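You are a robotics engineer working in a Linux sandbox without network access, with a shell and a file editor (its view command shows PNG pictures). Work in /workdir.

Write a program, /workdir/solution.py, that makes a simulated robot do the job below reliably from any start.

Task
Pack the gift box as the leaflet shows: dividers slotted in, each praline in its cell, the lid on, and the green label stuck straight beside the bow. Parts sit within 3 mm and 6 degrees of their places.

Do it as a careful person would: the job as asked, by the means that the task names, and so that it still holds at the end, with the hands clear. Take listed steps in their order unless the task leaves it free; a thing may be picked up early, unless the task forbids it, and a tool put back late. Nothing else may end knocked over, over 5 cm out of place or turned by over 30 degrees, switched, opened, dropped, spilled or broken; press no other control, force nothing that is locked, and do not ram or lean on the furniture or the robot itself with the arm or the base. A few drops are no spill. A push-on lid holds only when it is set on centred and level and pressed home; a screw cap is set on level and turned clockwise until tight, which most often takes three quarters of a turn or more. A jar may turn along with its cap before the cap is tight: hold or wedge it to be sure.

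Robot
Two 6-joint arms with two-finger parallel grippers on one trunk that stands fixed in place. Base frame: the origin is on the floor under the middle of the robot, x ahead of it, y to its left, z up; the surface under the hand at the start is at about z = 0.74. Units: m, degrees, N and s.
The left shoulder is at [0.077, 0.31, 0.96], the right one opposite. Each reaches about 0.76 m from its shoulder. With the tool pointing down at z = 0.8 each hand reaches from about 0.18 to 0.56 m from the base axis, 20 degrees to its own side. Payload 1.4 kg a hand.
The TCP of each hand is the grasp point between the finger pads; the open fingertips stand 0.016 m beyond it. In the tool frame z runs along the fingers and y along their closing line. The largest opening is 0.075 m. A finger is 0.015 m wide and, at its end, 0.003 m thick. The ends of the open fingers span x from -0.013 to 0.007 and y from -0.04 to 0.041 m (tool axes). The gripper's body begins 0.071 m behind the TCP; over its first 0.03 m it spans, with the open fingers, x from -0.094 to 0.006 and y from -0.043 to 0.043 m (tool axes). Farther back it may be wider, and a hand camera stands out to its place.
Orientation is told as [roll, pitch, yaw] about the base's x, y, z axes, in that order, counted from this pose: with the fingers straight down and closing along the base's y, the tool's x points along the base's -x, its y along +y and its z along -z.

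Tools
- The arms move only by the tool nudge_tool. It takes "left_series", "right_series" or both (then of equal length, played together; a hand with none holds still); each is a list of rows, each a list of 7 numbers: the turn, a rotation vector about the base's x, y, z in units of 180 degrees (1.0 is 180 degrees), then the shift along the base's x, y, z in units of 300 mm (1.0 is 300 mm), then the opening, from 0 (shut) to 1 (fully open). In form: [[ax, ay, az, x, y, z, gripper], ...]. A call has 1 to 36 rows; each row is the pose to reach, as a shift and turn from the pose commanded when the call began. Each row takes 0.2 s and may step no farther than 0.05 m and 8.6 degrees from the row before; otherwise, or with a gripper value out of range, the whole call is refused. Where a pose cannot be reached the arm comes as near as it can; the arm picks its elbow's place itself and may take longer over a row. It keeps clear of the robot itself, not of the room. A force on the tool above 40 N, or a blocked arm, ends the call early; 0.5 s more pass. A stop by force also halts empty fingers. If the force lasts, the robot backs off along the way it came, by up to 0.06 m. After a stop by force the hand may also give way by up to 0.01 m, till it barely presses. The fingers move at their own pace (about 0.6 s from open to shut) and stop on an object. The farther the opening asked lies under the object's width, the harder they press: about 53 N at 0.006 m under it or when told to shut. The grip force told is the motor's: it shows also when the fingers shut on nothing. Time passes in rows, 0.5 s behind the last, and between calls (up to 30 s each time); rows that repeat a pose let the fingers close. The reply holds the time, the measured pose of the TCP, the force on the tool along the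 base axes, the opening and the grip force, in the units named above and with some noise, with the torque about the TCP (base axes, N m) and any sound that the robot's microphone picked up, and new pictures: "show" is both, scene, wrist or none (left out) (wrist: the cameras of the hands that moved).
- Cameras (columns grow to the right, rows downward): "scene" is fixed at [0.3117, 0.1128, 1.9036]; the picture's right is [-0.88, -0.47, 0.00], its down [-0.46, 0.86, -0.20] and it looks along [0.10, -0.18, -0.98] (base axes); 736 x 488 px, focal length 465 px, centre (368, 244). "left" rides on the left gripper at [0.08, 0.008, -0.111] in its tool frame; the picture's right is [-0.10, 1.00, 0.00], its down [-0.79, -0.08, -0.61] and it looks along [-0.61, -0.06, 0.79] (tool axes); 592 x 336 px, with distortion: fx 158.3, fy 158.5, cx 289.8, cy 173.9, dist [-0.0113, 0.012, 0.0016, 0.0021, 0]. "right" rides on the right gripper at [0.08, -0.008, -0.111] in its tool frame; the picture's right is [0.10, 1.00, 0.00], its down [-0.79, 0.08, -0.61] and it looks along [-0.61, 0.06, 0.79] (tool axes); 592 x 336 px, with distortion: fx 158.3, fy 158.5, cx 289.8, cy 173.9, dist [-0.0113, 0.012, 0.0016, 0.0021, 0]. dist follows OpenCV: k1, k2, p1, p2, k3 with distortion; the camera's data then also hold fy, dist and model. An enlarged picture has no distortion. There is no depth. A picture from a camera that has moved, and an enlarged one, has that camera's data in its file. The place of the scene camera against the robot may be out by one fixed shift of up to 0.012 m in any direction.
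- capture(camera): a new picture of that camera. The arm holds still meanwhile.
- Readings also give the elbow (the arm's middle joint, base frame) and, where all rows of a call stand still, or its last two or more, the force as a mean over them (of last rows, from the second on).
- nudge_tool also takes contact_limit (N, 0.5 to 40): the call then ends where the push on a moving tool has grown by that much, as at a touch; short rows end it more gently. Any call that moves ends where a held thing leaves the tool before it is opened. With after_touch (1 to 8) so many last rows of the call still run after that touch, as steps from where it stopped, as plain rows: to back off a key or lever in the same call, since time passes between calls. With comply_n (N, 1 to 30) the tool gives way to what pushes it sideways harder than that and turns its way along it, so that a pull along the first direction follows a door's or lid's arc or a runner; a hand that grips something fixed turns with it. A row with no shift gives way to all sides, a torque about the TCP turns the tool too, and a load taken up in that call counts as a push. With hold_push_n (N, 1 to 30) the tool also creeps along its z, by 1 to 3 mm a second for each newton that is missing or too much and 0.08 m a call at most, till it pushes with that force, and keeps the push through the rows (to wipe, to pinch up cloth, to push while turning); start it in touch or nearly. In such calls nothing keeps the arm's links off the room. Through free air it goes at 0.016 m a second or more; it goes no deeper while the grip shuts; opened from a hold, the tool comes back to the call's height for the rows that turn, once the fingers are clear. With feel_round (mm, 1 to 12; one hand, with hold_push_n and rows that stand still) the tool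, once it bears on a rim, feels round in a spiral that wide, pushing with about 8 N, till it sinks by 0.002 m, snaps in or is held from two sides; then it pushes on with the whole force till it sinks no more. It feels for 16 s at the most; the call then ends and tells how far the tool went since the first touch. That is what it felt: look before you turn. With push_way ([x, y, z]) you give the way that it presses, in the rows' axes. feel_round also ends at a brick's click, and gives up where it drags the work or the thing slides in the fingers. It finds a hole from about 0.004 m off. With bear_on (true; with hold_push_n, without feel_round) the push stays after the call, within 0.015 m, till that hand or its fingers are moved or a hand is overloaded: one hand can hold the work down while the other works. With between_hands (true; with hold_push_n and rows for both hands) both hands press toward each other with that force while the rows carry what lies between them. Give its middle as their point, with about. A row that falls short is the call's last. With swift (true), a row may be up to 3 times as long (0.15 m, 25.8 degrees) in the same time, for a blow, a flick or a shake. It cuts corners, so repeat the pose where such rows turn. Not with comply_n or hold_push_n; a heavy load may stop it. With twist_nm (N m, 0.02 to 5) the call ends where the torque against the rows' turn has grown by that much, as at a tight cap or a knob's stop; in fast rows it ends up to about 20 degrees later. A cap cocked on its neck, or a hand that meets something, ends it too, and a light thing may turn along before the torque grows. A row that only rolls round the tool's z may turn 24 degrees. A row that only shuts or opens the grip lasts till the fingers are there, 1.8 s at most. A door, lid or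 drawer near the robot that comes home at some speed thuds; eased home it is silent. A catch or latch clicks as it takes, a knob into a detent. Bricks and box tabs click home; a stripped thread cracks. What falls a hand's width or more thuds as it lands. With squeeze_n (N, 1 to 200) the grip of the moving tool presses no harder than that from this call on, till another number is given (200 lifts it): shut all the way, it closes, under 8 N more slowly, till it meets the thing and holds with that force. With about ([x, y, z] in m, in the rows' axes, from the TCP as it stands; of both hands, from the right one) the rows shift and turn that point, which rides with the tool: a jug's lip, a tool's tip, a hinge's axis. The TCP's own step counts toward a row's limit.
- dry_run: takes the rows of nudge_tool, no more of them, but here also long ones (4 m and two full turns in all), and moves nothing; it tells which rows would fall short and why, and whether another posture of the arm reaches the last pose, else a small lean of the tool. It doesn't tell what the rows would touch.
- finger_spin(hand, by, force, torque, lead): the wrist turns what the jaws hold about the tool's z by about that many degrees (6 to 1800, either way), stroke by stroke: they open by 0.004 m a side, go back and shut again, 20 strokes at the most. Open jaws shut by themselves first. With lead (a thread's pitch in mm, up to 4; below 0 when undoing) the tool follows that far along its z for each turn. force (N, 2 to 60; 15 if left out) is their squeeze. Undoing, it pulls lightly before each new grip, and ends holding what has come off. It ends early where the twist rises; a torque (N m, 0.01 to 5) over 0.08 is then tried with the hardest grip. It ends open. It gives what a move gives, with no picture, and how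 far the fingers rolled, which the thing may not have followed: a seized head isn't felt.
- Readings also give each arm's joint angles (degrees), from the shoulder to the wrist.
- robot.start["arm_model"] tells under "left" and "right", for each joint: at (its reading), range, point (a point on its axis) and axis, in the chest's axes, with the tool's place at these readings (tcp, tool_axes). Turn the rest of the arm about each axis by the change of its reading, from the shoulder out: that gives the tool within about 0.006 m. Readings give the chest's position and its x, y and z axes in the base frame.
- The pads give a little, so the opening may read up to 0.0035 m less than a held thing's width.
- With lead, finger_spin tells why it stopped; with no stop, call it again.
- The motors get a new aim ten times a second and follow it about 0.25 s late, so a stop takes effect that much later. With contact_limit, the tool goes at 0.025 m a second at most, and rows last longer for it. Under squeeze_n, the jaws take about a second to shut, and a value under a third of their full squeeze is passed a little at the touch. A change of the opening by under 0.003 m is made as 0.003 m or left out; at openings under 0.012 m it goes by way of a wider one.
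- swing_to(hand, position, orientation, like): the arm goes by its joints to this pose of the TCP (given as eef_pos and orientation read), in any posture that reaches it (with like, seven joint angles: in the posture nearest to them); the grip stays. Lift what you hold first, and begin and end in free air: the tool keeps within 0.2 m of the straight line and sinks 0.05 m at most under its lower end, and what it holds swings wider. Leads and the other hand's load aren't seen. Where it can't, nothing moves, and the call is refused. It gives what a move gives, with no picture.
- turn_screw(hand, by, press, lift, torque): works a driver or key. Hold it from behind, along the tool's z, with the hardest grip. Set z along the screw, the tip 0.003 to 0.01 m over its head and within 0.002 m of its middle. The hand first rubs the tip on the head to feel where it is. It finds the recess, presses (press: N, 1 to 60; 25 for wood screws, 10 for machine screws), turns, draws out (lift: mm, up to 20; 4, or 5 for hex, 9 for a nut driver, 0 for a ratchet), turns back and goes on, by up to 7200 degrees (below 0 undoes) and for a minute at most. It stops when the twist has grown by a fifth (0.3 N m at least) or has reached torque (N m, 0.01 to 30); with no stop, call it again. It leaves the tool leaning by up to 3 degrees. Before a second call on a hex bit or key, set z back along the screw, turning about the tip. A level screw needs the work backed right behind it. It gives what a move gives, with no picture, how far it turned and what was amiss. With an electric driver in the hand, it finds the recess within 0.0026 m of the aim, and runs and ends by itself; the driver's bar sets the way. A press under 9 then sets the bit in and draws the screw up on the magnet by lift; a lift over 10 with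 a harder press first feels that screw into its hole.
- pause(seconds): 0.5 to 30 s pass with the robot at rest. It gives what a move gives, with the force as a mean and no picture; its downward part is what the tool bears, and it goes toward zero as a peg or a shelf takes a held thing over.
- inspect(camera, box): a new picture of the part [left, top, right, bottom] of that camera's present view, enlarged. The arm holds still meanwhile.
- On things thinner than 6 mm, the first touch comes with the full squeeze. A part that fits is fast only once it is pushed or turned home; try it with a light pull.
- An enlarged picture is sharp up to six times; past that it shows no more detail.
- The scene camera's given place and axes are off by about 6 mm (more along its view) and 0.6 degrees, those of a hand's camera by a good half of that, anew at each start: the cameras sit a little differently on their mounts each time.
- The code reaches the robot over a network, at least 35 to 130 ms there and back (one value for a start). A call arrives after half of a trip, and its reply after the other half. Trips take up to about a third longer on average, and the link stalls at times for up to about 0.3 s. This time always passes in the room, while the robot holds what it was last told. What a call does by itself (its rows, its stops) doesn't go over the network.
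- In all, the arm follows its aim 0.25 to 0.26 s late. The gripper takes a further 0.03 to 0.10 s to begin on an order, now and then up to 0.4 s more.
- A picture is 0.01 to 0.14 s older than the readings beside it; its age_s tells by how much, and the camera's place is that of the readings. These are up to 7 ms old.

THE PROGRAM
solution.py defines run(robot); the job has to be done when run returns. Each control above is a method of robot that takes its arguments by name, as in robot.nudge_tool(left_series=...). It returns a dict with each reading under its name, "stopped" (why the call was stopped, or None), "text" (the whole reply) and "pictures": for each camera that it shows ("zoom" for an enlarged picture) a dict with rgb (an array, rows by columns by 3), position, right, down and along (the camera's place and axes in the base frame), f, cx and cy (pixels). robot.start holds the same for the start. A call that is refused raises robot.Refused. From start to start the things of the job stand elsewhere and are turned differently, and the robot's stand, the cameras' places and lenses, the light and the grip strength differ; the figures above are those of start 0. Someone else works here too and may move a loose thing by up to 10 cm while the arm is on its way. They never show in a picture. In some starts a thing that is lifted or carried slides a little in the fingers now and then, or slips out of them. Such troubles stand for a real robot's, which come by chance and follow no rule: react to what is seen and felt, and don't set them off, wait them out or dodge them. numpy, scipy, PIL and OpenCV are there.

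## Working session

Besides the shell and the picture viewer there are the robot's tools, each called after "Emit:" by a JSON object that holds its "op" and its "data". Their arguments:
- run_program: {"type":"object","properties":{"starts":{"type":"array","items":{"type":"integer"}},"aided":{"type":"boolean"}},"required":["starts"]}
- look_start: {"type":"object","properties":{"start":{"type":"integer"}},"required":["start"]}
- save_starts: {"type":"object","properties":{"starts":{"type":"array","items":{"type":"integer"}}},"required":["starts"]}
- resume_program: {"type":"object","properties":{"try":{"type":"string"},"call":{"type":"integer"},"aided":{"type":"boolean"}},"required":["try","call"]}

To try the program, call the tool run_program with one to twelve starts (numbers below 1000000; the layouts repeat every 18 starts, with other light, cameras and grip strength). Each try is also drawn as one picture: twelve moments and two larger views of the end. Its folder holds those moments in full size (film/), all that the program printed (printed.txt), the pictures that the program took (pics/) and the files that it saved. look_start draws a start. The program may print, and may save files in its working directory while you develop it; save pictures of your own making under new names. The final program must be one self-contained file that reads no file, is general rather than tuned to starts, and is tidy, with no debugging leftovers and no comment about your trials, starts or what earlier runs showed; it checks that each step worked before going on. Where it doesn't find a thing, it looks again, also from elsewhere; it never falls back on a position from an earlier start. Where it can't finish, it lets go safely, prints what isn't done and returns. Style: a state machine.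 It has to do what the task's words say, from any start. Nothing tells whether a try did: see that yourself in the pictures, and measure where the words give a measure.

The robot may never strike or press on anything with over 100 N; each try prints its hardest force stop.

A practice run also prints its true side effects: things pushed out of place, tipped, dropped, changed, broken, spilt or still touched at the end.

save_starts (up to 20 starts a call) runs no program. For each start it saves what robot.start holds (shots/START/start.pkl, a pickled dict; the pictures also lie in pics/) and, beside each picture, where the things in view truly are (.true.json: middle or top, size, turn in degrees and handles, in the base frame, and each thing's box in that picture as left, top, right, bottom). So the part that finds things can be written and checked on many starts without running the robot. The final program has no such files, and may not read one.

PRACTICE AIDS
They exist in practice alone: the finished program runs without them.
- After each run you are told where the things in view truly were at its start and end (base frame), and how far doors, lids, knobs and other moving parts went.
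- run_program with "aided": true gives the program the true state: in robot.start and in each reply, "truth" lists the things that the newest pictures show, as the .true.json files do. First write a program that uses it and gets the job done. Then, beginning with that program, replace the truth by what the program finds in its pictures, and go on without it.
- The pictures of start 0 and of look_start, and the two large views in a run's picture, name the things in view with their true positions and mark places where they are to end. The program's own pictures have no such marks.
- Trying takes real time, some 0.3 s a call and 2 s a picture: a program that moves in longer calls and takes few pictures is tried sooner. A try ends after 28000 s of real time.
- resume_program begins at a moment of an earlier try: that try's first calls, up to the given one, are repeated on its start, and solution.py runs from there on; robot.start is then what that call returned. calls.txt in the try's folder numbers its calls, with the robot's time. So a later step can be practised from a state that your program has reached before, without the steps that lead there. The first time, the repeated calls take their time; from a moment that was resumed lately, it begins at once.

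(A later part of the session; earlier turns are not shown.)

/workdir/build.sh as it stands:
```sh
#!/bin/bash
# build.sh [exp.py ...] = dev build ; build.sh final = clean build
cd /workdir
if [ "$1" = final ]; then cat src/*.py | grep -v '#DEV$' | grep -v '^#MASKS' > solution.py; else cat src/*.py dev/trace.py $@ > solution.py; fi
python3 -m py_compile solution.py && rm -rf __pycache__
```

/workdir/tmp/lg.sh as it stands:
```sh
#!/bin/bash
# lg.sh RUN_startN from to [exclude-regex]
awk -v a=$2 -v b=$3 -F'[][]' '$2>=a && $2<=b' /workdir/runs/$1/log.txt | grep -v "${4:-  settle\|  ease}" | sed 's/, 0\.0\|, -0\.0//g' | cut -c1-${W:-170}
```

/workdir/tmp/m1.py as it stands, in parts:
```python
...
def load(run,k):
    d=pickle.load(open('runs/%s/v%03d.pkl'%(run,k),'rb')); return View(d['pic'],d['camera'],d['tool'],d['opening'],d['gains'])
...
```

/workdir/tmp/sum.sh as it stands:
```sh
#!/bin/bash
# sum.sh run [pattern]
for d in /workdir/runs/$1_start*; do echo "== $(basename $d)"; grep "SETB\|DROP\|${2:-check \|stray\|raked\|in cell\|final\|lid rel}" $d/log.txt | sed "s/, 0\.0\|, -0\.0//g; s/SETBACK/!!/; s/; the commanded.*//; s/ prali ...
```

```bash
cd /workdir; grep -h "check \|cell height\|in cell\|pinch\|SETBACK" runs/086_*/log.txt runs/087_*/log.txt | cut -c1-150
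```

```text
[269] check dark dome [0.8, -2.0, 1.2, 0.0, 0.0, 0.0] ('TRUE', [1.0, -0.9], 0, -27)
[275] cell height -0.11666623947148569 0.0 0.025
[276] pinch 0.0227
[276] in cell [0.6, 0.9, -0.0, 0.2, -0.3, -0.1]
[285] check dark dome [1.0, 0.7, 1.0, 0.0, 0.0, 0.0] ('TRUE', [1.6, 1.4], 0, -27)
[298] check dark dome [2.1, -1.4, 0.5, 0.0, 0.0, 0.0] ('TRUE', [2.2, -0.2], 0, -8)
[304] cell height 0.5232567003204958 0.0 0.0252
[305] pinch 0.0228
[305] in cell [1.0, 0.4, 0.6, 0.1, -0.3, 0.3]
[311] check dark dome [1.4, -0.4, 0.5, 0.0, 0.0, 0.0] ('TRUE', [1.7, 0.7], 0, -8)
```

```bash
cd /workdir; rm -f dev/resume.txt; ./build.sh; cp solution.py keep/dev_088.py; rm -rf runs/074_*/v*.pkl runs/074_*/pics runs/080_*/pics runs/08[2-7]_*/*.pkl; df -h /workdir | tail -1; python -c "
import ast; ast.parse(open('solution.py').read()); print('ok')"
```

```text
/dev/vda        252G   12G   71G  14% /
ok
```

Emit:
{"op": "run_program", "data": {"starts": [562,563,564,565,566,567,568,569,570,571,572,573], "aided": true}}

```text
start 562: the program ran to its end; ended at 1502 s after 737 calls; force stops 0; side effects: none; picture: runs/088_start562/film.png
truly, at the start (base frame, m): praline box middle [0.536, -0.131, 0.756], turned 92.0 degrees; long divider middle [0.512, -0.485, 0.752], turned -114.0 degrees; short divider middle [0.477, -0.36, 0.752], turned -24.0 degrees; short divider middle [0.457, -0.406, 0.752], turned -24.0 degrees; short divider middle [0.436, -0.451, 0.752], turned -24.0 degrees; short divider middle [0.416, -0.497, 0.752], turned -24.0 degrees; short divider middle [0.396, -0.543, 0.752], turned -24.0 degrees; dark dome praline middle [0.415, 0.138, 0.751], turned 0.0 degrees; dark dome praline middle [0.433, -0.02, 0.751], turned -58.0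 degrees; white nut praline middle [0.789, 0.172, 0.749], turned -41.0 degrees; white nut praline middle [0.66, 0.181, 0.754], turned 38.0 degrees; square milk praline middle [0.418, 0.275, 0.75], turned 101.0 degrees; square milk praline middle [0.52, 0.194, 0.755], turned -121.0 degrees; pink fluted praline middle [0.595, 0.102, 0.756], turned -90.0 degrees; pink fluted praline middle [0.595, 0.045, 0.756], turned -90.0 degrees; green pistachio praline middle [0.715, 0.138, 0.75], turned -19.0 degrees
truly, at the end (base frame, m): praline box middle [0.367, -0.159, 0.756], turned -31.0 degrees; long divider middle [0.367, -0.158, 0.753], turned -31.0 degrees; short divider middle [0.435, -0.199, 0.753], turned 59.0 degrees; short divider middle [0.401, -0.179, 0.753], turned 59.0 degrees; short divider middle [0.367, -0.159, 0.753], turned 59.0 degrees; short divider middle [0.333, -0.139, 0.752], turned 59.0 degrees; short divider middle [0.3, -0.118, 0.752], turned 59.0 degrees; dark dome praline middle [0.439, -0.226, 0.756], turned -20.0 degrees; dark dome praline middle [0.293, -0.092, 0.755], turned -43.0 degrees; white nut praline middle [0.326, -0.112, 0.753], turned -101.0 degrees; white nut praline middle [0.407, -0.205, 0.754], turned 7.0 degrees; square milk praline middle [0.374, -0.184, 0.755], turned -30.0 degrees; square milk praline middle [0.361, -0.132, 0.755], turned 149.0 degrees; pink fluted praline middle [0.34, -0.166, 0.755], turned -105.0 degrees; pink fluted praline middle [0.393, -0.152, 0.756], turned -106.0 degrees; green pistachio praline middle [0.426, -0.17, 0.755], turned -91.0 degrees
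The gift box is packed.

start 563: the program ran to its end; ended at 1493 s after 741 calls; force stops 0; side effects: none; picture: runs/088_start563/film.png
truly, at the start (base frame, m): praline box middle [0.384, -0.087, 0.756], turned -54.0 degrees; long divider middle [0.59, -0.403, 0.752], turned -97.0 degrees; short divider middle [0.52, -0.293, 0.752], turned -7.0 degrees; short divider middle [0.514, -0.343, 0.752], turned -7.0 degrees; short divider middle [0.507, -0.392, 0.752], turned -7.0 degrees; short divider middle [0.501, -0.442, 0.752], turned -7.0 degrees; short divider middle [0.495, -0.492, 0.752], turned -7.0 degrees; dark dome praline middle [0.441, 0.136, 0.755], turned -135.0 degrees; dark dome praline middle [0.448, 0.07, 0.756], turned 31.0 degrees; white nut praline middle [0.589, 0.252, 0.754], turned -92.0 degrees; white nut praline middle [0.696, 0.16, 0.749], turned -82.0 degrees; square milk praline middle [0.454, 0.277, 0.755], turned -34.0 degrees; square milk praline middle [0.473, 0.2, 0.755], turned -92.0 degrees; pink fluted praline middle [0.527, 0.14, 0.756], turned -92.0 degrees; pink fluted praline middle [0.533, 0.051, 0.754], turned -13.0 degrees; green pistachio praline middle [0.609, 0.177, 0.755], turned 99.0 degrees
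truly, at the end (base frame, m): praline box middle [0.354, -0.139, 0.756], turned -20.0 degrees; long divider middle [0.354, -0.139, 0.753], turned 160.0 degrees; short divider middle [0.429, -0.166, 0.753], turned 70.0 degrees; short divider middle [0.392, -0.152, 0.753], turned 70.0 degrees; short divider middle [0.355, -0.139, 0.753], turned 70.0 degrees; short divider middle [0.318, -0.126, 0.753], turned 70.0 degrees; short divider middle [0.281, -0.113, 0.752], turned 70.0 degrees; dark dome praline middle [0.439, -0.191, 0.756], turned 167.0 degrees; dark dome praline middle [0.269, -0.088, 0.755], turned -4.0 degrees; white nut praline middle [0.403, -0.176, 0.754], turned -141.0 degrees; white nut praline middle [0.307, -0.102, 0.753], turned -132.0 degrees; square milk praline middle [0.366, -0.164, 0.755], turned -20.0 degrees; square milk praline middle [0.344, -0.115, 0.755], turned 160.0 degrees; pink fluted praline middle [0.33, -0.15, 0.755], turned -143.0 degrees; pink fluted praline middle [0.38, -0.127, 0.756], turned 11.0 degrees; green pistachio praline middle [0.292, -0.138, 0.755], turned -20.0 degrees
The gift box is packed.

start 564: the program ran to its end; ended at 1564 s after 774 calls; force stops 0; side effects: none; picture: runs/088_start564/film.png
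truly, at the start (base frame, m): praline box middle [0.467, -0.151, 0.756], turned -87.0 degrees; long divider middle [0.557, -0.431, 0.752], turned -83.0 degrees; short divider middle [0.462, -0.342, 0.752], turned 7.0 degrees; short divider middle [0.468, -0.391, 0.752], turned 7.0 degrees; short divider middle [0.474, -0.441, 0.752], turned 7.0 degrees; short divider middle [0.481, -0.491, 0.752], turned 7.0 degrees; short divider middle [0.487, -0.54, 0.752], turned 7.0 degrees; dark dome praline middle [0.385, 0.026, 0.751], turned 27.0 degrees; dark dome praline middle [0.385, -0.047, 0.751], turned -76.0 degrees; white nut praline middle [0.641, 0.244, 0.752], turned -64.0 degrees; white nut praline middle [0.622, 0.176, 0.754], turned 150.0 degrees; square milk praline middle [0.311, 0.191, 0.75], turned -114.0 degrees; square milk praline middle [0.416, 0.15, 0.75], turned 179.0 degrees; pink fluted praline middle [0.548, 0.113, 0.756], turned -90.0 degrees; pink fluted praline middle [0.565, 0.039, 0.756], turned -68.0 degrees; green pistachio praline middle [0.641, 0.123, 0.753], turned 49.0 degrees
truly, at the end (base frame, m): praline box middle [0.37, -0.164, 0.756], turned 149.0 degrees; long divider middle [0.369, -0.164, 0.753], turned 149.0 degrees; short divider middle [0.437, -0.204, 0.753], turned 59.0 degrees; short divider middle [0.403, -0.184, 0.753], turned 59.0 degrees; short divider middle [0.37, -0.164, 0.753], turned 59.0 degrees; short divider middle [0.336, -0.144, 0.753], turned 59.0 degrees; short divider middle [0.303, -0.123, 0.752], turned 59.0 degrees; dark dome praline middle [0.441, -0.231, 0.756], turned 25.0 degrees; dark dome praline middle [0.297, -0.097, 0.755], turned -78.0 degrees; white nut praline middle [0.41, -0.209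, 0.754], turned -106.0 degrees; white nut praline middle [0.331, -0.116, 0.754], turned 88.0 degrees; square milk praline middle [0.377, -0.19, 0.755], turned 148.0 degrees; square milk praline middle [0.363, -0.138, 0.755], turned 150.0 degrees; pink fluted praline middle [0.342, -0.168, 0.755], turned -118.0 degrees; pink fluted praline middle [0.396, -0.156, 0.756], turned -115.0 degrees; green pistachio praline middle [0.309, -0.152, 0.755], turned -31.0 degrees
The gift box is packed.

start 565: the program ran to its end; ended at 1550 s after 748 calls; force stops 0; side effects: none; picture: runs/088_start565/film.png
truly, at the start (base frame, m): praline box middle [0.402, -0.07, 0.756], turned -23.0 degrees; long divider middle [0.667, -0.334, 0.752], turned -93.0 degrees; short divider middle [0.588, -0.23, 0.752], turned -3.0 degrees; short divider middle [0.586, -0.28, 0.752], turned -3.0 degrees; short divider middle [0.584, -0.33, 0.752], turned -3.0 degrees; short divider middle [0.581, -0.38, 0.752], turned -3.0 degrees; short divider middle [0.579, -0.43, 0.752], turned -3.0 degrees; dark dome praline middle [0.403, 0.257, 0.751], turned -135.0 degrees; dark dome praline middle [0.305, 0.164, 0.751], turned -17.0 degrees; white nut praline middle [0.684, 0.273, 0.749], turned -1.0 degrees; white nut praline middle [0.63, 0.253, 0.754], turned -4.0 degrees; square milk praline middle [0.416, 0.42, 0.75], turned -163.0 degrees; square milk praline middle [0.497, 0.29, 0.755], turned 1.0 degrees; pink fluted praline middle [0.555, 0.193, 0.756], turned -89.0 degrees; pink fluted praline middle [0.556, 0.136, 0.756], turned -89.0 degrees; green pistachio praline middle [0.645, 0.197, 0.753], turned -46.0 degrees
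truly, at the end (base frame, m): praline box middle [0.349, -0.126, 0.756], turned -21.0 degrees; long divider middle [0.349, -0.125, 0.753], turned 159.0 degrees; short divider middle [0.423, -0.153, 0.753], turned 69.0 degrees; short divider middle [0.386, -0.14, 0.753], turned 69.0 degrees; short divider middle [0.349, -0.125, 0.753], turned 69.0 degrees; short divider middle [0.313, -0.112, 0.753], turned 69.0 degrees; short divider middle [0.276, -0.098, 0.752], turned 69.0 degrees; dark dome praline middle [0.266, -0.073, 0.755], turned -156.0 degrees; dark dome praline middle [0.433, -0.178, 0.756], turned -10.0 degrees; white nut praline middle [0.302, -0.087, 0.753], turned -23.0 degrees; white nut praline middle [0.396, -0.164, 0.754], turned -26.0 degrees; square milk praline middle [0.361, -0.152, 0.755], turned 159.0 degrees; square milk praline middle [0.338, -0.1, 0.755], turned -21.0 degrees; pink fluted praline middle [0.324, -0.138, 0.755], turned -110.0 degrees; pink fluted praline middle [0.375, -0.115, 0.756], turned -95.0 degrees; green pistachio praline middle [0.41, -0.127, 0.755], turned -81.0 degrees
The gift box is packed.

start 566: the program ran to its end; ended at 1528 s after 722 calls; force stops 0; side effects: none; picture: runs/088_start566/film.png
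truly, at the start (base frame, m): praline box middle [0.39, -0.141, 0.756], turned 58.0 degrees; long divider middle [0.587, -0.408, 0.752], turned -60.0 degrees; short divider middle [0.464, -0.364, 0.752], turned 30.0 degrees; short divider middle [0.49, -0.407, 0.752], turned 30.0 degrees; short divider middle [0.515, -0.45, 0.752], turned 30.0 degrees; short divider middle [0.54, -0.493, 0.752], turned 30.0 degrees; short divider middle [0.566, -0.536, 0.752], turned 30.0 degrees; dark dome praline middle [0.488, 0.151, 0.756], turned -90.0 degrees; dark dome praline middle [0.478, 0.096, 0.756], turned -87.0 degrees; white nut praline middle [0.666, 0.287, 0.749], turned 34.0 degrees; white nut praline middle [0.72, 0.213, 0.749], turned 92.0 degrees; square milk praline middle [0.466, 0.283, 0.755], turned -40.0 degrees; square milk praline middle [0.41, 0.111, 0.75], turned -170.0 degrees; pink fluted praline middle [0.577, 0.156, 0.756], turned 22.0 degrees; pink fluted praline middle [0.545, 0.094, 0.756], turned -90.0 degrees; green pistachio praline middle [0.692, 0.114, 0.75], turned 154.0 degrees
truly, at the end (base frame, m): praline box middle [0.365, -0.164, 0.756], turned -30.0 degrees; long divider middle [0.365, -0.163, 0.753], turned -30.0 degrees; short divider middle [0.433, -0.203, 0.753], turned 60.0 degrees; short divider middle [0.4, -0.183, 0.753], turned 60.0 degrees; short divider middle [0.365, -0.164, 0.753], turned 60.0 degrees; short divider middle [0.331, -0.143, 0.753], turned 60.0 degrees; short divider middle [0.298, -0.124, 0.752], turned 60.0 degrees; dark dome praline middle [0.439, -0.228, 0.756], turned -107.0 degrees; dark dome praline middle [0.292, -0.098, 0.755], turned -106.0 degrees; white nut praline middle [0.407,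 -0.208, 0.754], turned -11.0 degrees; white nut praline middle [0.325, -0.116, 0.754], turned 61.0 degrees; square milk praline middle [0.373, -0.19, 0.755], turned -31.0 degrees; square milk praline middle [0.358, -0.138, 0.755], turned 150.0 degrees; pink fluted praline middle [0.392, -0.156, 0.756], turned -9.0 degrees; pink fluted praline middle [0.338, -0.17, 0.755], turned -105.0 degrees; green pistachio praline middle [0.425, -0.175, 0.755], turned 90.0 degrees
The gift box is packed.

start 567: the program ran to its end; ended at 1562 s after 749 calls; force stops 0; side effects: none; picture: runs/088_start567/film.png
truly, at the start (base frame, m): praline box middle [0.469, -0.128, 0.756], turned -88.0 degrees; long divider middle [0.526, -0.449, 0.752], turned -100.0 degrees; short divider middle [0.461, -0.337, 0.752], turned -10.0 degrees; short divider middle [0.452, -0.386, 0.752], turned -10.0 degrees; short divider middle [0.444, -0.435, 0.752], turned -10.0 degrees; short divider middle [0.435, -0.484, 0.752], turned -10.0 degrees; short divider middle [0.427, -0.534, 0.752], turned -10.0 degrees; dark dome praline middle [0.397, 0.143, 0.756], turned -69.0 degrees; dark dome praline middle [0.402, 0.064, 0.756], turned 79.0 degrees; white nut praline middle [0.629, 0.145, 0.749], turned 20.0 degrees; white nut praline middle [0.64, 0.223, 0.749], turned 146.0 degrees; square milk praline middle [0.441, 0.232, 0.755], turned 40.0 degrees; square milk praline middle [0.417, 0.186, 0.755], turned -86.0 degrees; pink fluted praline middle [0.477, 0.133, 0.756], turned -86.0 degrees; pink fluted praline middle [0.513, 0.057, 0.756], turned -3.0 degrees; green pistachio praline middle [0.706, 0.194, 0.75], turned 143.0 degrees
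truly, at the end (base frame, m): praline box middle [0.367, -0.154, 0.756], turned 148.0 degrees; long divider middle [0.367, -0.154, 0.753], turned 148.0 degrees; short divider middle [0.434, -0.196, 0.753], turned 58.0 degrees; short divider middle [0.4, -0.175, 0.753], turned 58.0 degrees; short divider middle [0.366, -0.154, 0.753], turned 58.0 degrees; short divider middle [0.334, -0.133, 0.753], turned 58.0 degrees; short divider middle [0.3, -0.113, 0.752], turned 58.0 degrees; dark dome praline middle [0.439, -0.222, 0.756], turned -87.0 degrees; dark dome praline middle [0.295, -0.087, 0.755], turned 76.0 degrees; white nut praline middle [0.328, -0.105, 0.754], turned -12.0 degrees; white nut praline middle [0.405, -0.202, 0.754], turned 113.0 degrees; square milk praline middle [0.362, -0.126, 0.755], turned -32.0 degrees; square milk praline middle [0.374, -0.18, 0.755], turned 148.0 degrees; pink fluted praline middle [0.339, -0.16, 0.755], turned -104.0 degrees; pink fluted praline middle [0.394, -0.149, 0.756], turned -20.0 degrees; green pistachio praline middle [0.425, -0.168, 0.755], turned 88.0 degrees
The gift box is packed.

start 568: the program ran to its end; ended at 1547 s after 735 calls; force stops 0; side effects: none; picture: runs/088_start568/film.png
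truly, at the start (base frame, m): praline box middle [0.357, -0.073, 0.756], turned 38.0 degrees; long divider middle [0.538, -0.41, 0.752], turned -98.0 degrees; short divider middle [0.469, -0.299, 0.752], turned -8.0 degrees; short divider middle [0.462, -0.349, 0.752], turned -8.0 degrees; short divider middle [0.456, -0.398, 0.752], turned -8.0 degrees; short divider middle [0.449, -0.448, 0.752], turned -8.0 degrees; short divider middle [0.442, -0.497, 0.752], turned -8.0 degrees; dark dome praline middle [0.36, 0.11, 0.751], turned -29.0 degrees; dark dome praline middle [0.468, 0.091, 0.755], turned 167.0 degrees; white nut praline middle [0.684, 0.267, 0.749], turned -41.0 degrees; white nut praline middle [0.599, 0.24, 0.754], turned -10.0 degrees; square milk praline middle [0.396, 0.322, 0.75], turned 119.0 degrees; square milk praline middle [0.32, 0.232, 0.75], turned -22.0 degrees; pink fluted praline middle [0.554, 0.144, 0.756], turned -90.0 degrees; pink fluted praline middle [0.555, 0.087, 0.756], turned -90.0 degrees; green pistachio praline middle [0.609, 0.175, 0.755], turned 26.0 degrees
truly, at the end (base frame, m): praline box middle [0.349, -0.14, 0.756], turned -21.0 degrees; long divider middle [0.349, -0.14, 0.753], turned 159.0 degrees; short divider middle [0.422, -0.168, 0.753], turned 69.0 degrees; short divider middle [0.385, -0.154, 0.753], turned 69.0 degrees; short divider middle [0.349, -0.14, 0.753], turned 69.0 degrees; short divider middle [0.312, -0.126, 0.753], turned 69.0 degrees; short divider middle [0.276, -0.112, 0.752], turned 69.0 degrees; dark dome praline middle [0.432, -0.192, 0.756], turned -32.0 degrees; dark dome praline middle [0.266, -0.088, 0.755], turned 133.0 degrees; white nut praline middle [0.302, -0.101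, 0.753], turned -77.0 degrees; white nut praline middle [0.397, -0.18, 0.754], turned -30.0 degrees; square milk praline middle [0.338, -0.114, 0.755], turned -22.0 degrees; square milk praline middle [0.361, -0.165, 0.755], turned -21.0 degrees; pink fluted praline middle [0.325, -0.151, 0.755], turned -111.0 degrees; pink fluted praline middle [0.375, -0.129, 0.756], turned -95.0 degrees; green pistachio praline middle [0.287, -0.136, 0.755], turned -21.0 degrees
The gift box is packed.

start 569: the program ran to its end; ended at 1513 s after 735 calls; force stops 0; side effects: none; picture: runs/088_start569/film.png
truly, at the start (base frame, m): praline box middle [0.399, -0.184, 0.756], turned -180.0 degrees; long divider middle [0.509, -0.476, 0.752], turned -80.0 degrees; short divider middle [0.411, -0.391, 0.752], turned 10.0 degrees; short divider middle [0.419, -0.44, 0.752], turned 10.0 degrees; short divider middle [0.427, -0.49, 0.752], turned 10.0 degrees; short divider middle [0.436, -0.539, 0.752], turned 10.0 degrees; short divider middle [0.444, -0.588, 0.752], turned 10.0 degrees; dark dome praline middle [0.396, 0.129, 0.751], turned -46.0 degrees; dark dome praline middle [0.41, -0.063, 0.751], turned 126.0 degrees; white nut praline middle [0.661, 0.192, 0.754], turned -108.0 degrees; white nut praline middle [0.644, 0.138, 0.754], turned -108.0 degrees; square milk praline middle [0.324, 0.164, 0.75], turned -145.0 degrees; square milk praline middle [0.383, 0.226, 0.75], turned -33.0 degrees; pink fluted praline middle [0.572, 0.101, 0.756], turned -108.0 degrees; pink fluted praline middle [0.555, 0.037, 0.756], turned -25.0 degrees; green pistachio praline middle [0.627, 0.083, 0.755], turned -108.0 degrees
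truly, at the end (base frame, m): praline box middle [0.361, -0.169, 0.756], turned 151.0 degrees; long divider middle [0.361, -0.169, 0.753], turned -29.0 degrees; short divider middle [0.43, -0.208, 0.753], turned 61.0 degrees; short divider middle [0.396, -0.188, 0.753], turned 61.0 degrees; short divider middle [0.362, -0.169, 0.753], turned 61.0 degrees; short divider middle [0.327, -0.15, 0.753], turned 61.0 degrees; short divider middle [0.293, -0.131, 0.752], turned 61.0 degrees; dark dome praline middle [0.436, -0.234, 0.756], turned -61.0 degrees; dark dome praline middle [0.286, -0.105, 0.755], turned 155.0 degrees; white nut praline middle [0.403, -0.215, 0.754], turned -138.0 degrees; white nut praline middle [0.32, -0.124, 0.754], turned -138.0 degrees; square milk praline middle [0.369, -0.196, 0.755], turned 151.0 degrees; square milk praline middle [0.354, -0.142, 0.755], turned -30.0 degrees; pink fluted praline middle [0.335, -0.176, 0.755], turned -122.0 degrees; pink fluted praline middle [0.388, -0.161, 0.756], turned -39.0 degrees; green pistachio praline middle [0.302, -0.157, 0.755], turned -149.0 degrees
The gift box is packed.

start 570: the program ran to its end; ended at 1533 s after 753 calls; force stops 0; side effects: none; picture: runs/088_start570/film.png
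truly, at the start (base frame, m): praline box middle [0.402, -0.098, 0.756], turned 82.0 degrees; long divider middle [0.476, -0.4, 0.752], turned -72.0 degrees; short divider middle [0.366, -0.331, 0.752], turned 18.0 degrees; short divider middle [0.382, -0.378, 0.752], turned 18.0 degrees; short divider middle [0.397, -0.426, 0.752], turned 18.0 degrees; short divider middle [0.413, -0.474, 0.752], turned 18.0 degrees; short divider middle [0.428, -0.521, 0.752], turned 18.0 degrees; dark dome praline middle [0.396, 0.12, 0.756], turned 143.0 degrees; dark dome praline middle [0.378, 0.061, 0.754], turned -57.0 degrees; white nut praline middle [0.725, 0.238, 0.749], turned 97.0 degrees; white nut praline middle [0.511, 0.269, 0.752], turned 97.0 degrees; square milk praline middle [0.334, 0.29, 0.754], turned -67.0 degrees; square milk praline middle [0.351, 0.201, 0.755], turned 48.0 degrees; pink fluted praline middle [0.441, 0.164, 0.756], turned -78.0 degrees; pink fluted praline middle [0.435, 0.073, 0.754], turned -98.0 degrees; green pistachio praline middle [0.522, 0.178, 0.755], turned -154.0 degrees
truly, at the end (base frame, m): praline box middle [0.355, -0.139, 0.756], turned -20.0 degrees; long divider middle [0.355, -0.138, 0.753], turned -20.0 degrees; short divider middle [0.428, -0.164, 0.753], turned 70.0 degrees; short divider middle [0.392, -0.152, 0.753], turned 70.0 degrees; short divider middle [0.318, -0.125, 0.753], turned 70.0 degrees; dark dome praline middle [0.44, -0.188, 0.756], turned 108.0 degrees; dark dome praline middle [0.27, -0.089, 0.755], turned 14.0 degrees; white nut praline middle [0.308, -0.1, 0.753], turned 76.0 degrees; white nut praline middle [0.404, -0.175, 0.754], turned 92.0 degrees; square milk praline middle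 [0.367, -0.165, 0.755], turned -20.0 degrees; square milk praline middle [0.342, -0.114, 0.755], turned -20.0 degrees; pink fluted praline middle [0.33, -0.151, 0.755], turned -71.0 degrees; pink fluted praline middle [0.38, -0.125, 0.756], turned -87.0 degrees; green pistachio praline middle [0.294, -0.136, 0.755], turned -139.0 degrees; green pistachio praline middle [0.416, -0.141, 0.755], turned -20.0 degrees; red cherry praline middle [0.256, -0.124, 0.755], turned -93.0 degrees
The gift box is packed.

start 571: the program ran to its end; ended at 1654 s after 820 calls; force stops 0; side effects: none; picture: runs/088_start571/film.png
truly, at the start (base frame, m): praline box middle [0.435, -0.001, 0.756], turned -26.0 degrees; long divider middle [0.616, -0.327, 0.752], turned -94.0 degrees; short divider middle [0.539, -0.222, 0.752], turned -4.0 degrees; short divider middle [0.536, -0.272, 0.752], turned -4.0 degrees; short divider middle [0.533, -0.321, 0.752], turned -4.0 degrees; short divider middle [0.53, -0.371, 0.752], turned -4.0 degrees; short divider middle [0.527, -0.421, 0.752], turned -4.0 degrees; dark dome praline middle [0.421, 0.243, 0.751], turned 61.0 degrees; dark dome praline middle [0.393, 0.15, 0.751], turned 163.0 degrees; white nut praline middle [0.685, 0.385, 0.749], turned 125.0 degrees; white nut praline middle [0.668, 0.291, 0.749], turned 8.0 degrees; square milk praline middle [0.354, 0.475, 0.75], turned -49.0 degrees; square milk praline middle [0.488, 0.308, 0.755], turned -90.0 degrees; pink fluted praline middle [0.545, 0.251, 0.756], turned -90.0 degrees; pink fluted praline middle [0.545, 0.194, 0.756], turned -90.0 degrees; green pistachio praline middle [0.602, 0.252, 0.755], turned -90.0 degrees
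truly, at the end (base frame, m): praline box middle [0.35, -0.11, 0.756], turned -17.0 degrees; long divider middle [0.349, -0.109, 0.753], turned 163.0 degrees; short divider middle [0.424, -0.133, 0.753], turned 72.0 degrees; short divider middle [0.387, -0.122, 0.753], turned 73.0 degrees; short divider middle [0.35, -0.11, 0.753], turned 73.0 degrees; short divider middle [0.312, -0.098, 0.753], turned 73.0 degrees; short divider middle [0.275, -0.086, 0.752], turned 73.0 degrees; dark dome praline middle [0.264, -0.062, 0.755], turned 44.0 degrees; dark dome praline middle [0.436, -0.156, 0.756], turned 160.0 degrees; white nut praline middle [0.3, -0.074, 0.753], turned 63.0 degrees; white nut praline middle [0.399, -0.145, 0.754], turned -24.0 degrees; square milk praline middle [0.362, -0.134, 0.755], turned 162.0 degrees; square milk praline middle [0.338, -0.085, 0.755], turned 162.0 degrees; pink fluted praline middle [0.374, -0.098, 0.756], turned -63.0 degrees; pink fluted praline middle [0.325, -0.124, 0.755], turned -108.0 degrees; green pistachio praline middle [0.288, -0.11, 0.755], turned -138.0 degrees
The gift box is packed.

start 572: the program ran to its end; ended at 1576 s after 774 calls; force stops 0; side effects: none; picture: runs/088_start572/film.png
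truly, at the start (base frame, m): praline box middle [0.378, -0.089, 0.756], turned 118.0 degrees; long divider middle [0.607, -0.366, 0.752], turned -89.0 degrees; short divider middle [0.522, -0.267, 0.752], turned 1.0 degrees; short divider middle [0.523, -0.317, 0.752], turned 1.0 degrees; short divider middle [0.524, -0.367, 0.752], turned 1.0 degrees; short divider middle [0.524, -0.417, 0.752], turned 1.0 degrees; short divider middle [0.525, -0.467, 0.752], turned 1.0 degrees; dark dome praline middle [0.452, 0.206, 0.754], turned -141.0 degrees; dark dome praline middle [0.38, 0.086, 0.751], turned 20.0 degrees; white nut praline middle [0.602, 0.315, 0.754], turned -90.0 degrees; white nut praline middle [0.694, 0.299, 0.749], turned 42.0 degrees; square milk praline middle [0.313, 0.351, 0.75], turned -155.0 degrees; square milk praline middle [0.372, 0.167, 0.75], turned -166.0 degrees; pink fluted praline middle [0.545, 0.201, 0.756], turned -90.0 degrees; pink fluted praline middle [0.496, 0.156, 0.756], turned -23.0 degrees; green pistachio praline middle [0.688, 0.218, 0.75], turned -50.0 degrees
truly, at the end (base frame, m): praline box middle [0.354, -0.131, 0.756], turned 160.0 degrees; long divider middle [0.354, -0.131, 0.753], turned 160.0 degrees; short divider middle [0.428, -0.157, 0.753], turned 70.0 degrees; short divider middle [0.391, -0.144, 0.753], turned 70.0 degrees; short divider middle [0.354, -0.131, 0.753], turned 70.0 degrees; short divider middle [0.317, -0.117, 0.753], turned 70.0 degrees; short divider middle [0.281, -0.105, 0.752], turned 70.0 degrees; dark dome praline middle [0.27, -0.081, 0.755], turned -179.0 degrees; dark dome praline middle [0.438, -0.181, 0.756], turned 30.0 degrees; white nut praline middle [0.401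, -0.168, 0.754], turned 175.0 degrees; white nut praline middle [0.307, -0.094, 0.753], turned 24.0 degrees; square milk praline middle [0.365, -0.156, 0.755], turned 160.0 degrees; square milk praline middle [0.342, -0.106, 0.755], turned 160.0 degrees; pink fluted praline middle [0.379, -0.119, 0.756], turned -110.0 degrees; pink fluted praline middle [0.329, -0.144, 0.755], turned -28.0 degrees; green pistachio praline middle [0.414, -0.133, 0.755], turned -80.0 degrees
The gift box is packed.

start 573: the program ran to its end; ended at 1617 s after 802 calls; force stops 0; side effects: none; picture: runs/088_start573/film.png
truly, at the start (base frame, m): praline box middle [0.331, -0.112, 0.755], turned 100.0 degrees; long divider middle [0.587, -0.415, 0.752], turned -82.0 degrees; short divider middle [0.49, -0.328, 0.752], turned 8.0 degrees; short divider middle [0.497, -0.377, 0.752], turned 8.0 degrees; short divider middle [0.505, -0.427, 0.752], turned 8.0 degrees; short divider middle [0.512, -0.476, 0.752], turned 8.0 degrees; short divider middle [0.519, -0.526, 0.752], turned 8.0 degrees; dark dome praline middle [0.489, 0.139, 0.756], turned 20.0 degrees; dark dome praline middle [0.489, 0.065, 0.755], turned 77.0 degrees; white nut praline middle [0.676, 0.187, 0.749], turned -27.0 degrees; white nut praline middle [0.595, 0.183, 0.754], turned 159.0 degrees; square milk praline middle [0.469, 0.287, 0.755], turned 67.0 degrees; square milk praline middle [0.467, 0.196, 0.755], turned -33.0 degrees; pink fluted praline middle [0.545, 0.152, 0.756], turned -90.0 degrees; pink fluted praline middle [0.547, 0.057, 0.753], turned -83.0 degrees; green pistachio praline middle [0.675, 0.087, 0.75], turned 143.0 degrees
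truly, at the end (base frame, m): praline box middle [0.369, -0.15, 0.756], turned -33.0 degrees; long divider middle [0.369, -0.15, 0.753], turned 147.0 degrees; short divider middle [0.435, -0.192, 0.753], turned 57.0 degrees; short divider middle [0.403, -0.171, 0.753], turned 57.0 degrees; short divider middle [0.369, -0.15, 0.753], turned 57.0 degrees; short divider middle [0.337, -0.128, 0.753], turned 57.0 degrees; short divider middle [0.304, -0.107, 0.752], turned 58.0 degrees; dark dome praline middle [0.44, -0.219, 0.756], turned 3.0 degrees; dark dome praline middle [0.298, -0.081, 0.755], turned 122.0 degrees; white nut praline middle [0.331, -0.103, 0.754], turned -60.0 degrees; white nut praline middle [0.408, -0.196, 0.754], turned 127.0 degrees; square milk praline middle [0.376, -0.176, 0.755], turned -33.0 degrees; square milk praline middle [0.363, -0.123, 0.755], turned -33.0 degrees; pink fluted praline middle [0.342, -0.155, 0.755], turned -123.0 degrees; pink fluted praline middle [0.396, -0.144, 0.756], turned -103.0 degrees; green pistachio praline middle [0.43, -0.165, 0.755], turned 87.0 degrees
The gift box is packed.
```

```bash
cd /workdir; tmp/sum.sh 088 "final\|wedged\|SHIFTED\|room" | cut -c1-170; python tmp/end.py 088 | cut -c1-220; grep -h "cell height" runs/088_*/log.txt | awk '{printf "%.1f/%s/%s ", $4,$5,$6}'
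```

```text
== 088_start562
[734] final 0.99 [-0.7, 0.1, -0.3, -0.2, -0.2, 0.3]
== 088_start563
[272] !! the dark dome is not where it was
[738] final 0.99 [0.5, -0.6, 0.2, -0.2, -0.2, 0.4]
== 088_start564
[310] !! the pink fluted is not where it was
[395] !! stopped in row 7 (right hand): the held thing left the tool
[466] !! the white nut is not where it was
[771] final 0.97 [-0.3, -0.7, 0.6, -0.3, -0.1, 1.7]
== 088_start565
[745] final 0.99 [0.3, -0.5, -0.2, -0.2, -0.1, 0.5]
== 088_start566
[719] final 0.98 [0.4, -0.5, 0.8, -0.3, -0.2, 0.4]
== 088_start567
[166] room 0.0038038363243214374
[166] !! a divider stands 13 mm high
[746] final 0.98 [1.1, -0.5, -0.6, -0.2, -0.1, 0.4]
== 088_start568
[273] !! the white nut is not where it was
[732] final 0.98 [1.1, -0.5, -0.3, -0.2, -0.2, 0.1]
== 088_start569
[732] final 0.99 [0.8, -0.3, 0.4, -0.2, -0.1, 0.7]
== 088_start570
[266] !! the red dome is not where it was
[750] final 0.97 [0.6, -0.7, 0.7, -0.3, -0.2, 0.9]
== 088_start571
[670] !! stopped in row 5 (right hand): the held thing left the tool
[817] final 0.98 [-0.3, -0.2, -0.5, -0.2, -0.1, 0.6]
== 088_start572
[698] !! the label is not seen clearly in the fingers
[771] final 0.99 [1.1, -0.4, 0.1, -0.2, -0.2, 0.8]
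== 088_start573
[186] room 0.004950935708262208
[186] !! a divider stands 15 mm high
[206] room 0.005123343270256268
[206] !! a divider stands 15 mm high
[222] room 0.004957923974504493
[222] !! a divider stands 14 mm high
[799] final 0.98 [-0.2, 0.1, -0.3, -0.1, -0.1, 0.3]
562 pralines 9 cells 9 worst 2.5 z 0.753 0.756 tilt 0 square 1 div 1.0 z 0.753
563 pralines 9 cells 9 worst 1.5 z 0.753 0.756 tilt 0 square 0 div 1.0 z 0.753
564 pralines 9 cells 9 worst 2.7 z 0.754 0.756 tilt 1 square 1 div 0.7 z 0.753
565 pralines 9 cells 9 worst 1.6 z 0.753 0.756 tilt 0 square 0 div 1.0 z 0.753
566 pralines 9 cells 9 worst 1.8 z 0.754 0.756 tilt 1 square 1 div 1.1 z 0.753
567 pralines 9 cells 9 worst 1.9 z 0.754 0.756 tilt 0 square 0 div 1.1 z 0.753
568 pralines 9 cells 9 worst 1.6 z 0.753 0.756 tilt 0 square 1 div 0.4 z 0.753
569 pralines 9 cells 9 worst 1.4 z 0.754 0.756 tilt 1 square 1 div 1.1 z 0.753
570 pralines 9 cells 9 worst 1.9 z 0.754 0.756 tilt 0 square 0 div 0.8 z 0.753
571 pralines 9 cells 9 worst 1.9 z 0.753 0.756 tilt 4 square 1 div 0.8 z 0.753
572 pralines 9 cells 9 worst 2.0 z 0.753 0.756 tilt 0 square 0 div 0.8 z 0.753
573 pralines 9 cells 9 worst 1.9 z 0.754 0.756 tilt 0 square 0 div 0.8 z 0.753
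1.1/0.0/0.0236 -0.7/0.0/0.0255 -1.1/0.0/0.0255 3.0/0.0/0.025 -0.7/-0.001/0.025 -1.6/0.0/0.0251 -1.2/0.0/0.0285 -0.3/-0.0/0.0278 0.1/0.0/0.0246 -0.3/0.0/0.0251 0.6/0.0/0.0277 1.1/0.0/0.0286 -0.2/0.0/0.024 -0.2/0.0/0.0246 0.5/0.0/0.0288 
```

```bash
cd /workdir; W=170 tmp/lg.sh 088_start572 676 712 "settle" | head -40; echo; W=150 tmp/lg.sh 088_start573 172 244 "settle\|STATE\|opened" | head -50; echo; grep "check " runs/088_start564/log.txt | cut -c1-110; cat > tmp/hist.py <<'E'
import pickle,sys,numpy as np
f=open('/workdir/runs/%s/truth.pkl'%sys.argv[1],'rb'); name=sys.argv[2]; last=None
while True:
    try: n,t=pickle.load(f)
    except EOFError: break
    if n<int(sys.argv[3]): continue
    box=[x for x in t if x['name']=='praline box']; divs=[x for x in t if 'divider' in x['name']]
    if not box or len(divs)<6: continue
    c=np.mean([x['centre'][:2] for x in divs+box],0); a=np.radians(np.mean([(x['yaw']+90*('short' in x['name'])-60)%180+60 for x in divs+box]))
    R=np.array([[np.cos(a),np.sin(a)],[-np.sin(a),np.cos(a)]])
    o=[(((R@(np.array(x['centre'][:2])-c))*1e3%39-19.5).round(1).tolist(),x['tilt']) for x in t if name in x['name'] and np.linalg.norm(np.array(x['centre'][:2])-c)<.105 and x['centre'][2]<.758]
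    if o!=last and o: print(n,o,(c*1e3).round(1),round(np.degrees(a),1)); last=o
E
python tmp/hist.py 088_start564 pink 300 | awk 'NR%3==1' | tail -22; python - <<'E'
import pickle
f=open('/workdir/runs/088_start571/truth.pkl','rb'); last=None
while True:
    try: n,t=pickle.load(f)
    except EOFError: break
    o=[(x['name'],x['tilt'],x['centre']) for x in t if x.get('tilt',0)>2 and x['centre'][1]<-.04]
    if n>600 and o!=last and n%4==0: print(n,o); last=o
E
```

```text
[677] opened 0.0609 0.0748
[678] STATE check_lid 1391.1 1337
[679] measure closed box 0.74 [351.0, -133.8, 740.5, -0.2, -0.4, 161.2] 
[679] ribbon 1.00 [-0.5, 1.9, 0.9, -0.1, -0.1, 0.1]
[679] STATE choose 1391.1 1338
[679] STATE take_label 1391.1 1338
[682] recognise label 0.82 0.98 [560.6, 418.4, 813.4, 1.9, 0.5, 30.3]
[684] measure label 0.99 [563.0, 416.4, 811.0, 1.5, 1.2, 30.3] 
[686] label 0.85 [-3.6, 0.2, 1.3, 0.9, 0.6, -0.1] 20 0
[693] pinched 0.0 [0.5, -1.0, 0.1]
[694] STATE aim_label 1427.2 1370
[697] measure closed box 0.79 [352.4, -134.4, 740.6, 0.3, -0.3, 161.4] 
[697] ribbon 0.97 [0.7, 1.2]
[698] label in hand 0.00 [-0.0]
[698] SETBACK the label is not seen clearly in the fingers
[698] STATE recover 1438.9 1384
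[705] STATE choose 1447.1 1391
[705] STATE take_label 1447.1 1391
[708] recognise label 0.83 0.97 [560.6, 418.2, 813.7, 1.9, 0.5, 30.3]
[710] measure label 0.96 [562.5, 416.6, 811.3, 1.7, 0.8, 30.4] 
[712] label 0.85 [-3.5, -0.4, 0.8, 1.0, 0.7, -0.2] 20 0

[175] shown 0.79 0.85 [-0.8, 0.1, -0.9, 0.1, -0.3] [-1.1, -2.2, -0.4, -0.2]
[178] measure box 0.85 [366.9, -143.4, 740.0, -0.3, -0.6, 148.4] 
[182] measure box 0.83 [365.7, -143.6, 740.0, -0.3, -0.4, 148.0] 
[182] hooked [0.4, -1.3, 21.5, -0.1, -2.2, 0.4] [0.4, 0.1, -0.1]
[184] entered [1.0, 0.7, 18.9, -0.1, -0.2, -0.2] -1.0 -1.0
[185] swept [0.5, 1.0, 15.3] [-2.1, -1.4, 4.3]
[186] height [0.9, 1.3, 15.2, -0.1, 0.1] [-2.4, -0.4, 4.8]
[186] room 0.004950935708262208
[186] SETBACK a divider stands 15 mm high
[193] shown 0.80 0.85 [0.1, -0.2, -0.1, -0.5, -0.3] [-0.7, -4.1, -0.6, -0.3]
[196] measure box 0.90 [367.0, -144.3, 740.3, -0.2, -0.7, 148.4] 
[201] measure box 0.85 [365.6, -145.1, 740.0, -0.3, -0.4, 147.9] 
[201] hooked [0.6, -2.6, 22.8, 0.2, -2.1, 0.5] [-0.1, -0.2, 0.5]
[204] entered [1.1, 0.7, 20.3, -0.1, -0.1, -0.1] -1.0 -1.0
[205] swept [-0.2, 0.8, 15.2, -0.2, -0.1] [-2.3, 0.1, 3.2]
[206] height [0.9, 1.3, 15.2, 0.2, 0.3] [-0.2, 0.2, 5.8]
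[206] room 0.005123343270256268
[206] SETBACK a divider stands 15 mm high
[213] shown 0.77 0.86 [0.1, -0.1, -0.4, -0.2] [-1.0, -4.1, -0.5, -0.3]
[216] measure box 0.88 [367.4, -146.0, 740.1, -0.3, -0.7, 148.8] 
[219] measure box 0.85 [365.9, -147.1, 739.7, -0.2, -0.4, 148.4] 
[219] hooked [0.4, -1.3, 22.5, -0.1, -2.1, 0.6] [-0.6, -1.4, -0.5]
[220] entered [0.8, 1.1, 19.2, -0.1, -0.2] -1.0 -1.0
[221] swept [1.1, -0.3, 15.2, -0.1, -0.2, -0.1] [-1.2, -1.3, 3.1]
[222] height [1.4, -0.5, 14.1, -0.2, -0.3, -0.1] [-1.2, 0.7, 5.4]
[222] room 0.004957923974504493
[222] SETBACK a divider stands 14 mm high
[229] shown 0.77 0.83 [0.4, -0.6, -2.0, 0.2] [-0.1, -3.5, -0.6, -0.3]
[232] measure box 0.88 [367.7, -146.8, 739.9, -0.3, -0.7, 149.5] 
[236] measure box 0.84 [366.8, -147.7, 739.8, -0.3, -0.5, 149.3] 
[236] hooked [0.3, -1.8, 22.8, -0.1, -2.3, 0.3] [0.4, 0.5, 0.1]
[238] entered [1.0, 0.5, 19.8, 0.1, -0.2, 0.1] -1.0 -1.0
[239] swept [0.4, -1.3, 8.4, -0.3, 0.1, -0.1] [-1.9, -0.3, -0.4]
[240] height [1.7, -0.7, 4.0, -0.1, -0.1, -0.1] [-1.9, -0.3, -1.0]
[241] height [1.8, -1.0, 0.1, -0.1, -0.1] [-1.0, -0.3, 3.0]
[243] divider 0.25

[256] check square milk [-0.8, -0.2, 1.0, 0.0, 0.0, -1.3] ('TRUE', [-0.6, -0.8], 0, 0)
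[291] check dark dome [1.5, 1.2, 0.4, 0.0, 0.0, 0.0] ('TRUE', [0.9, 0.7], 0, -4)
[345] check pink fluted [1.1, -1.4, 0.2, 0.0, 0.0, 0.0] ('TRUE', [1.0, -1.1], 0, -26)
[376] check red dome [-0.8, 0.6, 2.9, 0.0, 0.0, 0.0] 
[430] check white nut [-0.1, -1.7, -0.9, 0.0, 0.0, 0.0] ('TRUE', [0.6, -2.0], 0, -14)
[461] check green pistachio [-0.1, 1.2, -1.5, 0.0, 0.0, -0.5] ('TRUE', [-0.1, 1.5], 0, 0)
[501] check square milk [-0.1, 0.6, -3.3, 0.0, 0.0, 0.4] ('TRUE', [0.4, 1.5], 0, 0)
[529] check dark dome [-1.5, -0.3, -0.2, 0.0, 0.0, 0.0] ('TRUE', [-1.3, 0.1], 0, 12)
[560] check red dome [0.4, -0.8, 1.5, 0.0, 0.0, 0.0] 
[589] check pink fluted [0.0, -0.8, 0.1, 0.0, 0.0, 0.0] ('TRUE', [0.1, -0.7], 0, -24)
[621] check white nut [-0.3, -1.5, -1.7, 0.0, 0.0, 0.0] ('TRUE', [0.1, -1.2], 0, 0)
[662] check green pistachio [0.3, -1.2, -0.4, 0.0, 0.0, -0.5] 
341 [([1.2, -1.3], 0)] [ 368.  -166.6] 150.0
679 [([1.8, -0.9], 0), ([0.5, -0.2], 0)] [ 367.7 -166.6] 150.0
749 [([1.8, -1.3], 0), ([0.5, -0.5], 0)] [ 367.6 -165.9] 150.0
752 [([1.4, -1.1], 0), ([0.8, -1.0], 0)] [ 368.4 -165. ] 149.0
760 [([1.4, -1.3], 0), ([0.3, -0.4], 0)] [ 369.3 -164.1] 149.0
604 []
692 [('short divider', 5, [0.423, -0.135, 0.753]), ('short divider', 3, [0.385, -0.123, 0.753])]
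744 [('short divider', 4, [0.423, -0.135, 0.753])]
748 [('short divider', 4, [0.423, -0.134, 0.753])]
796 [('short divider', 4, [0.424, -0.134, 0.753])]
812 [('short divider', 4, [0.424, -0.133, 0.753])]
```

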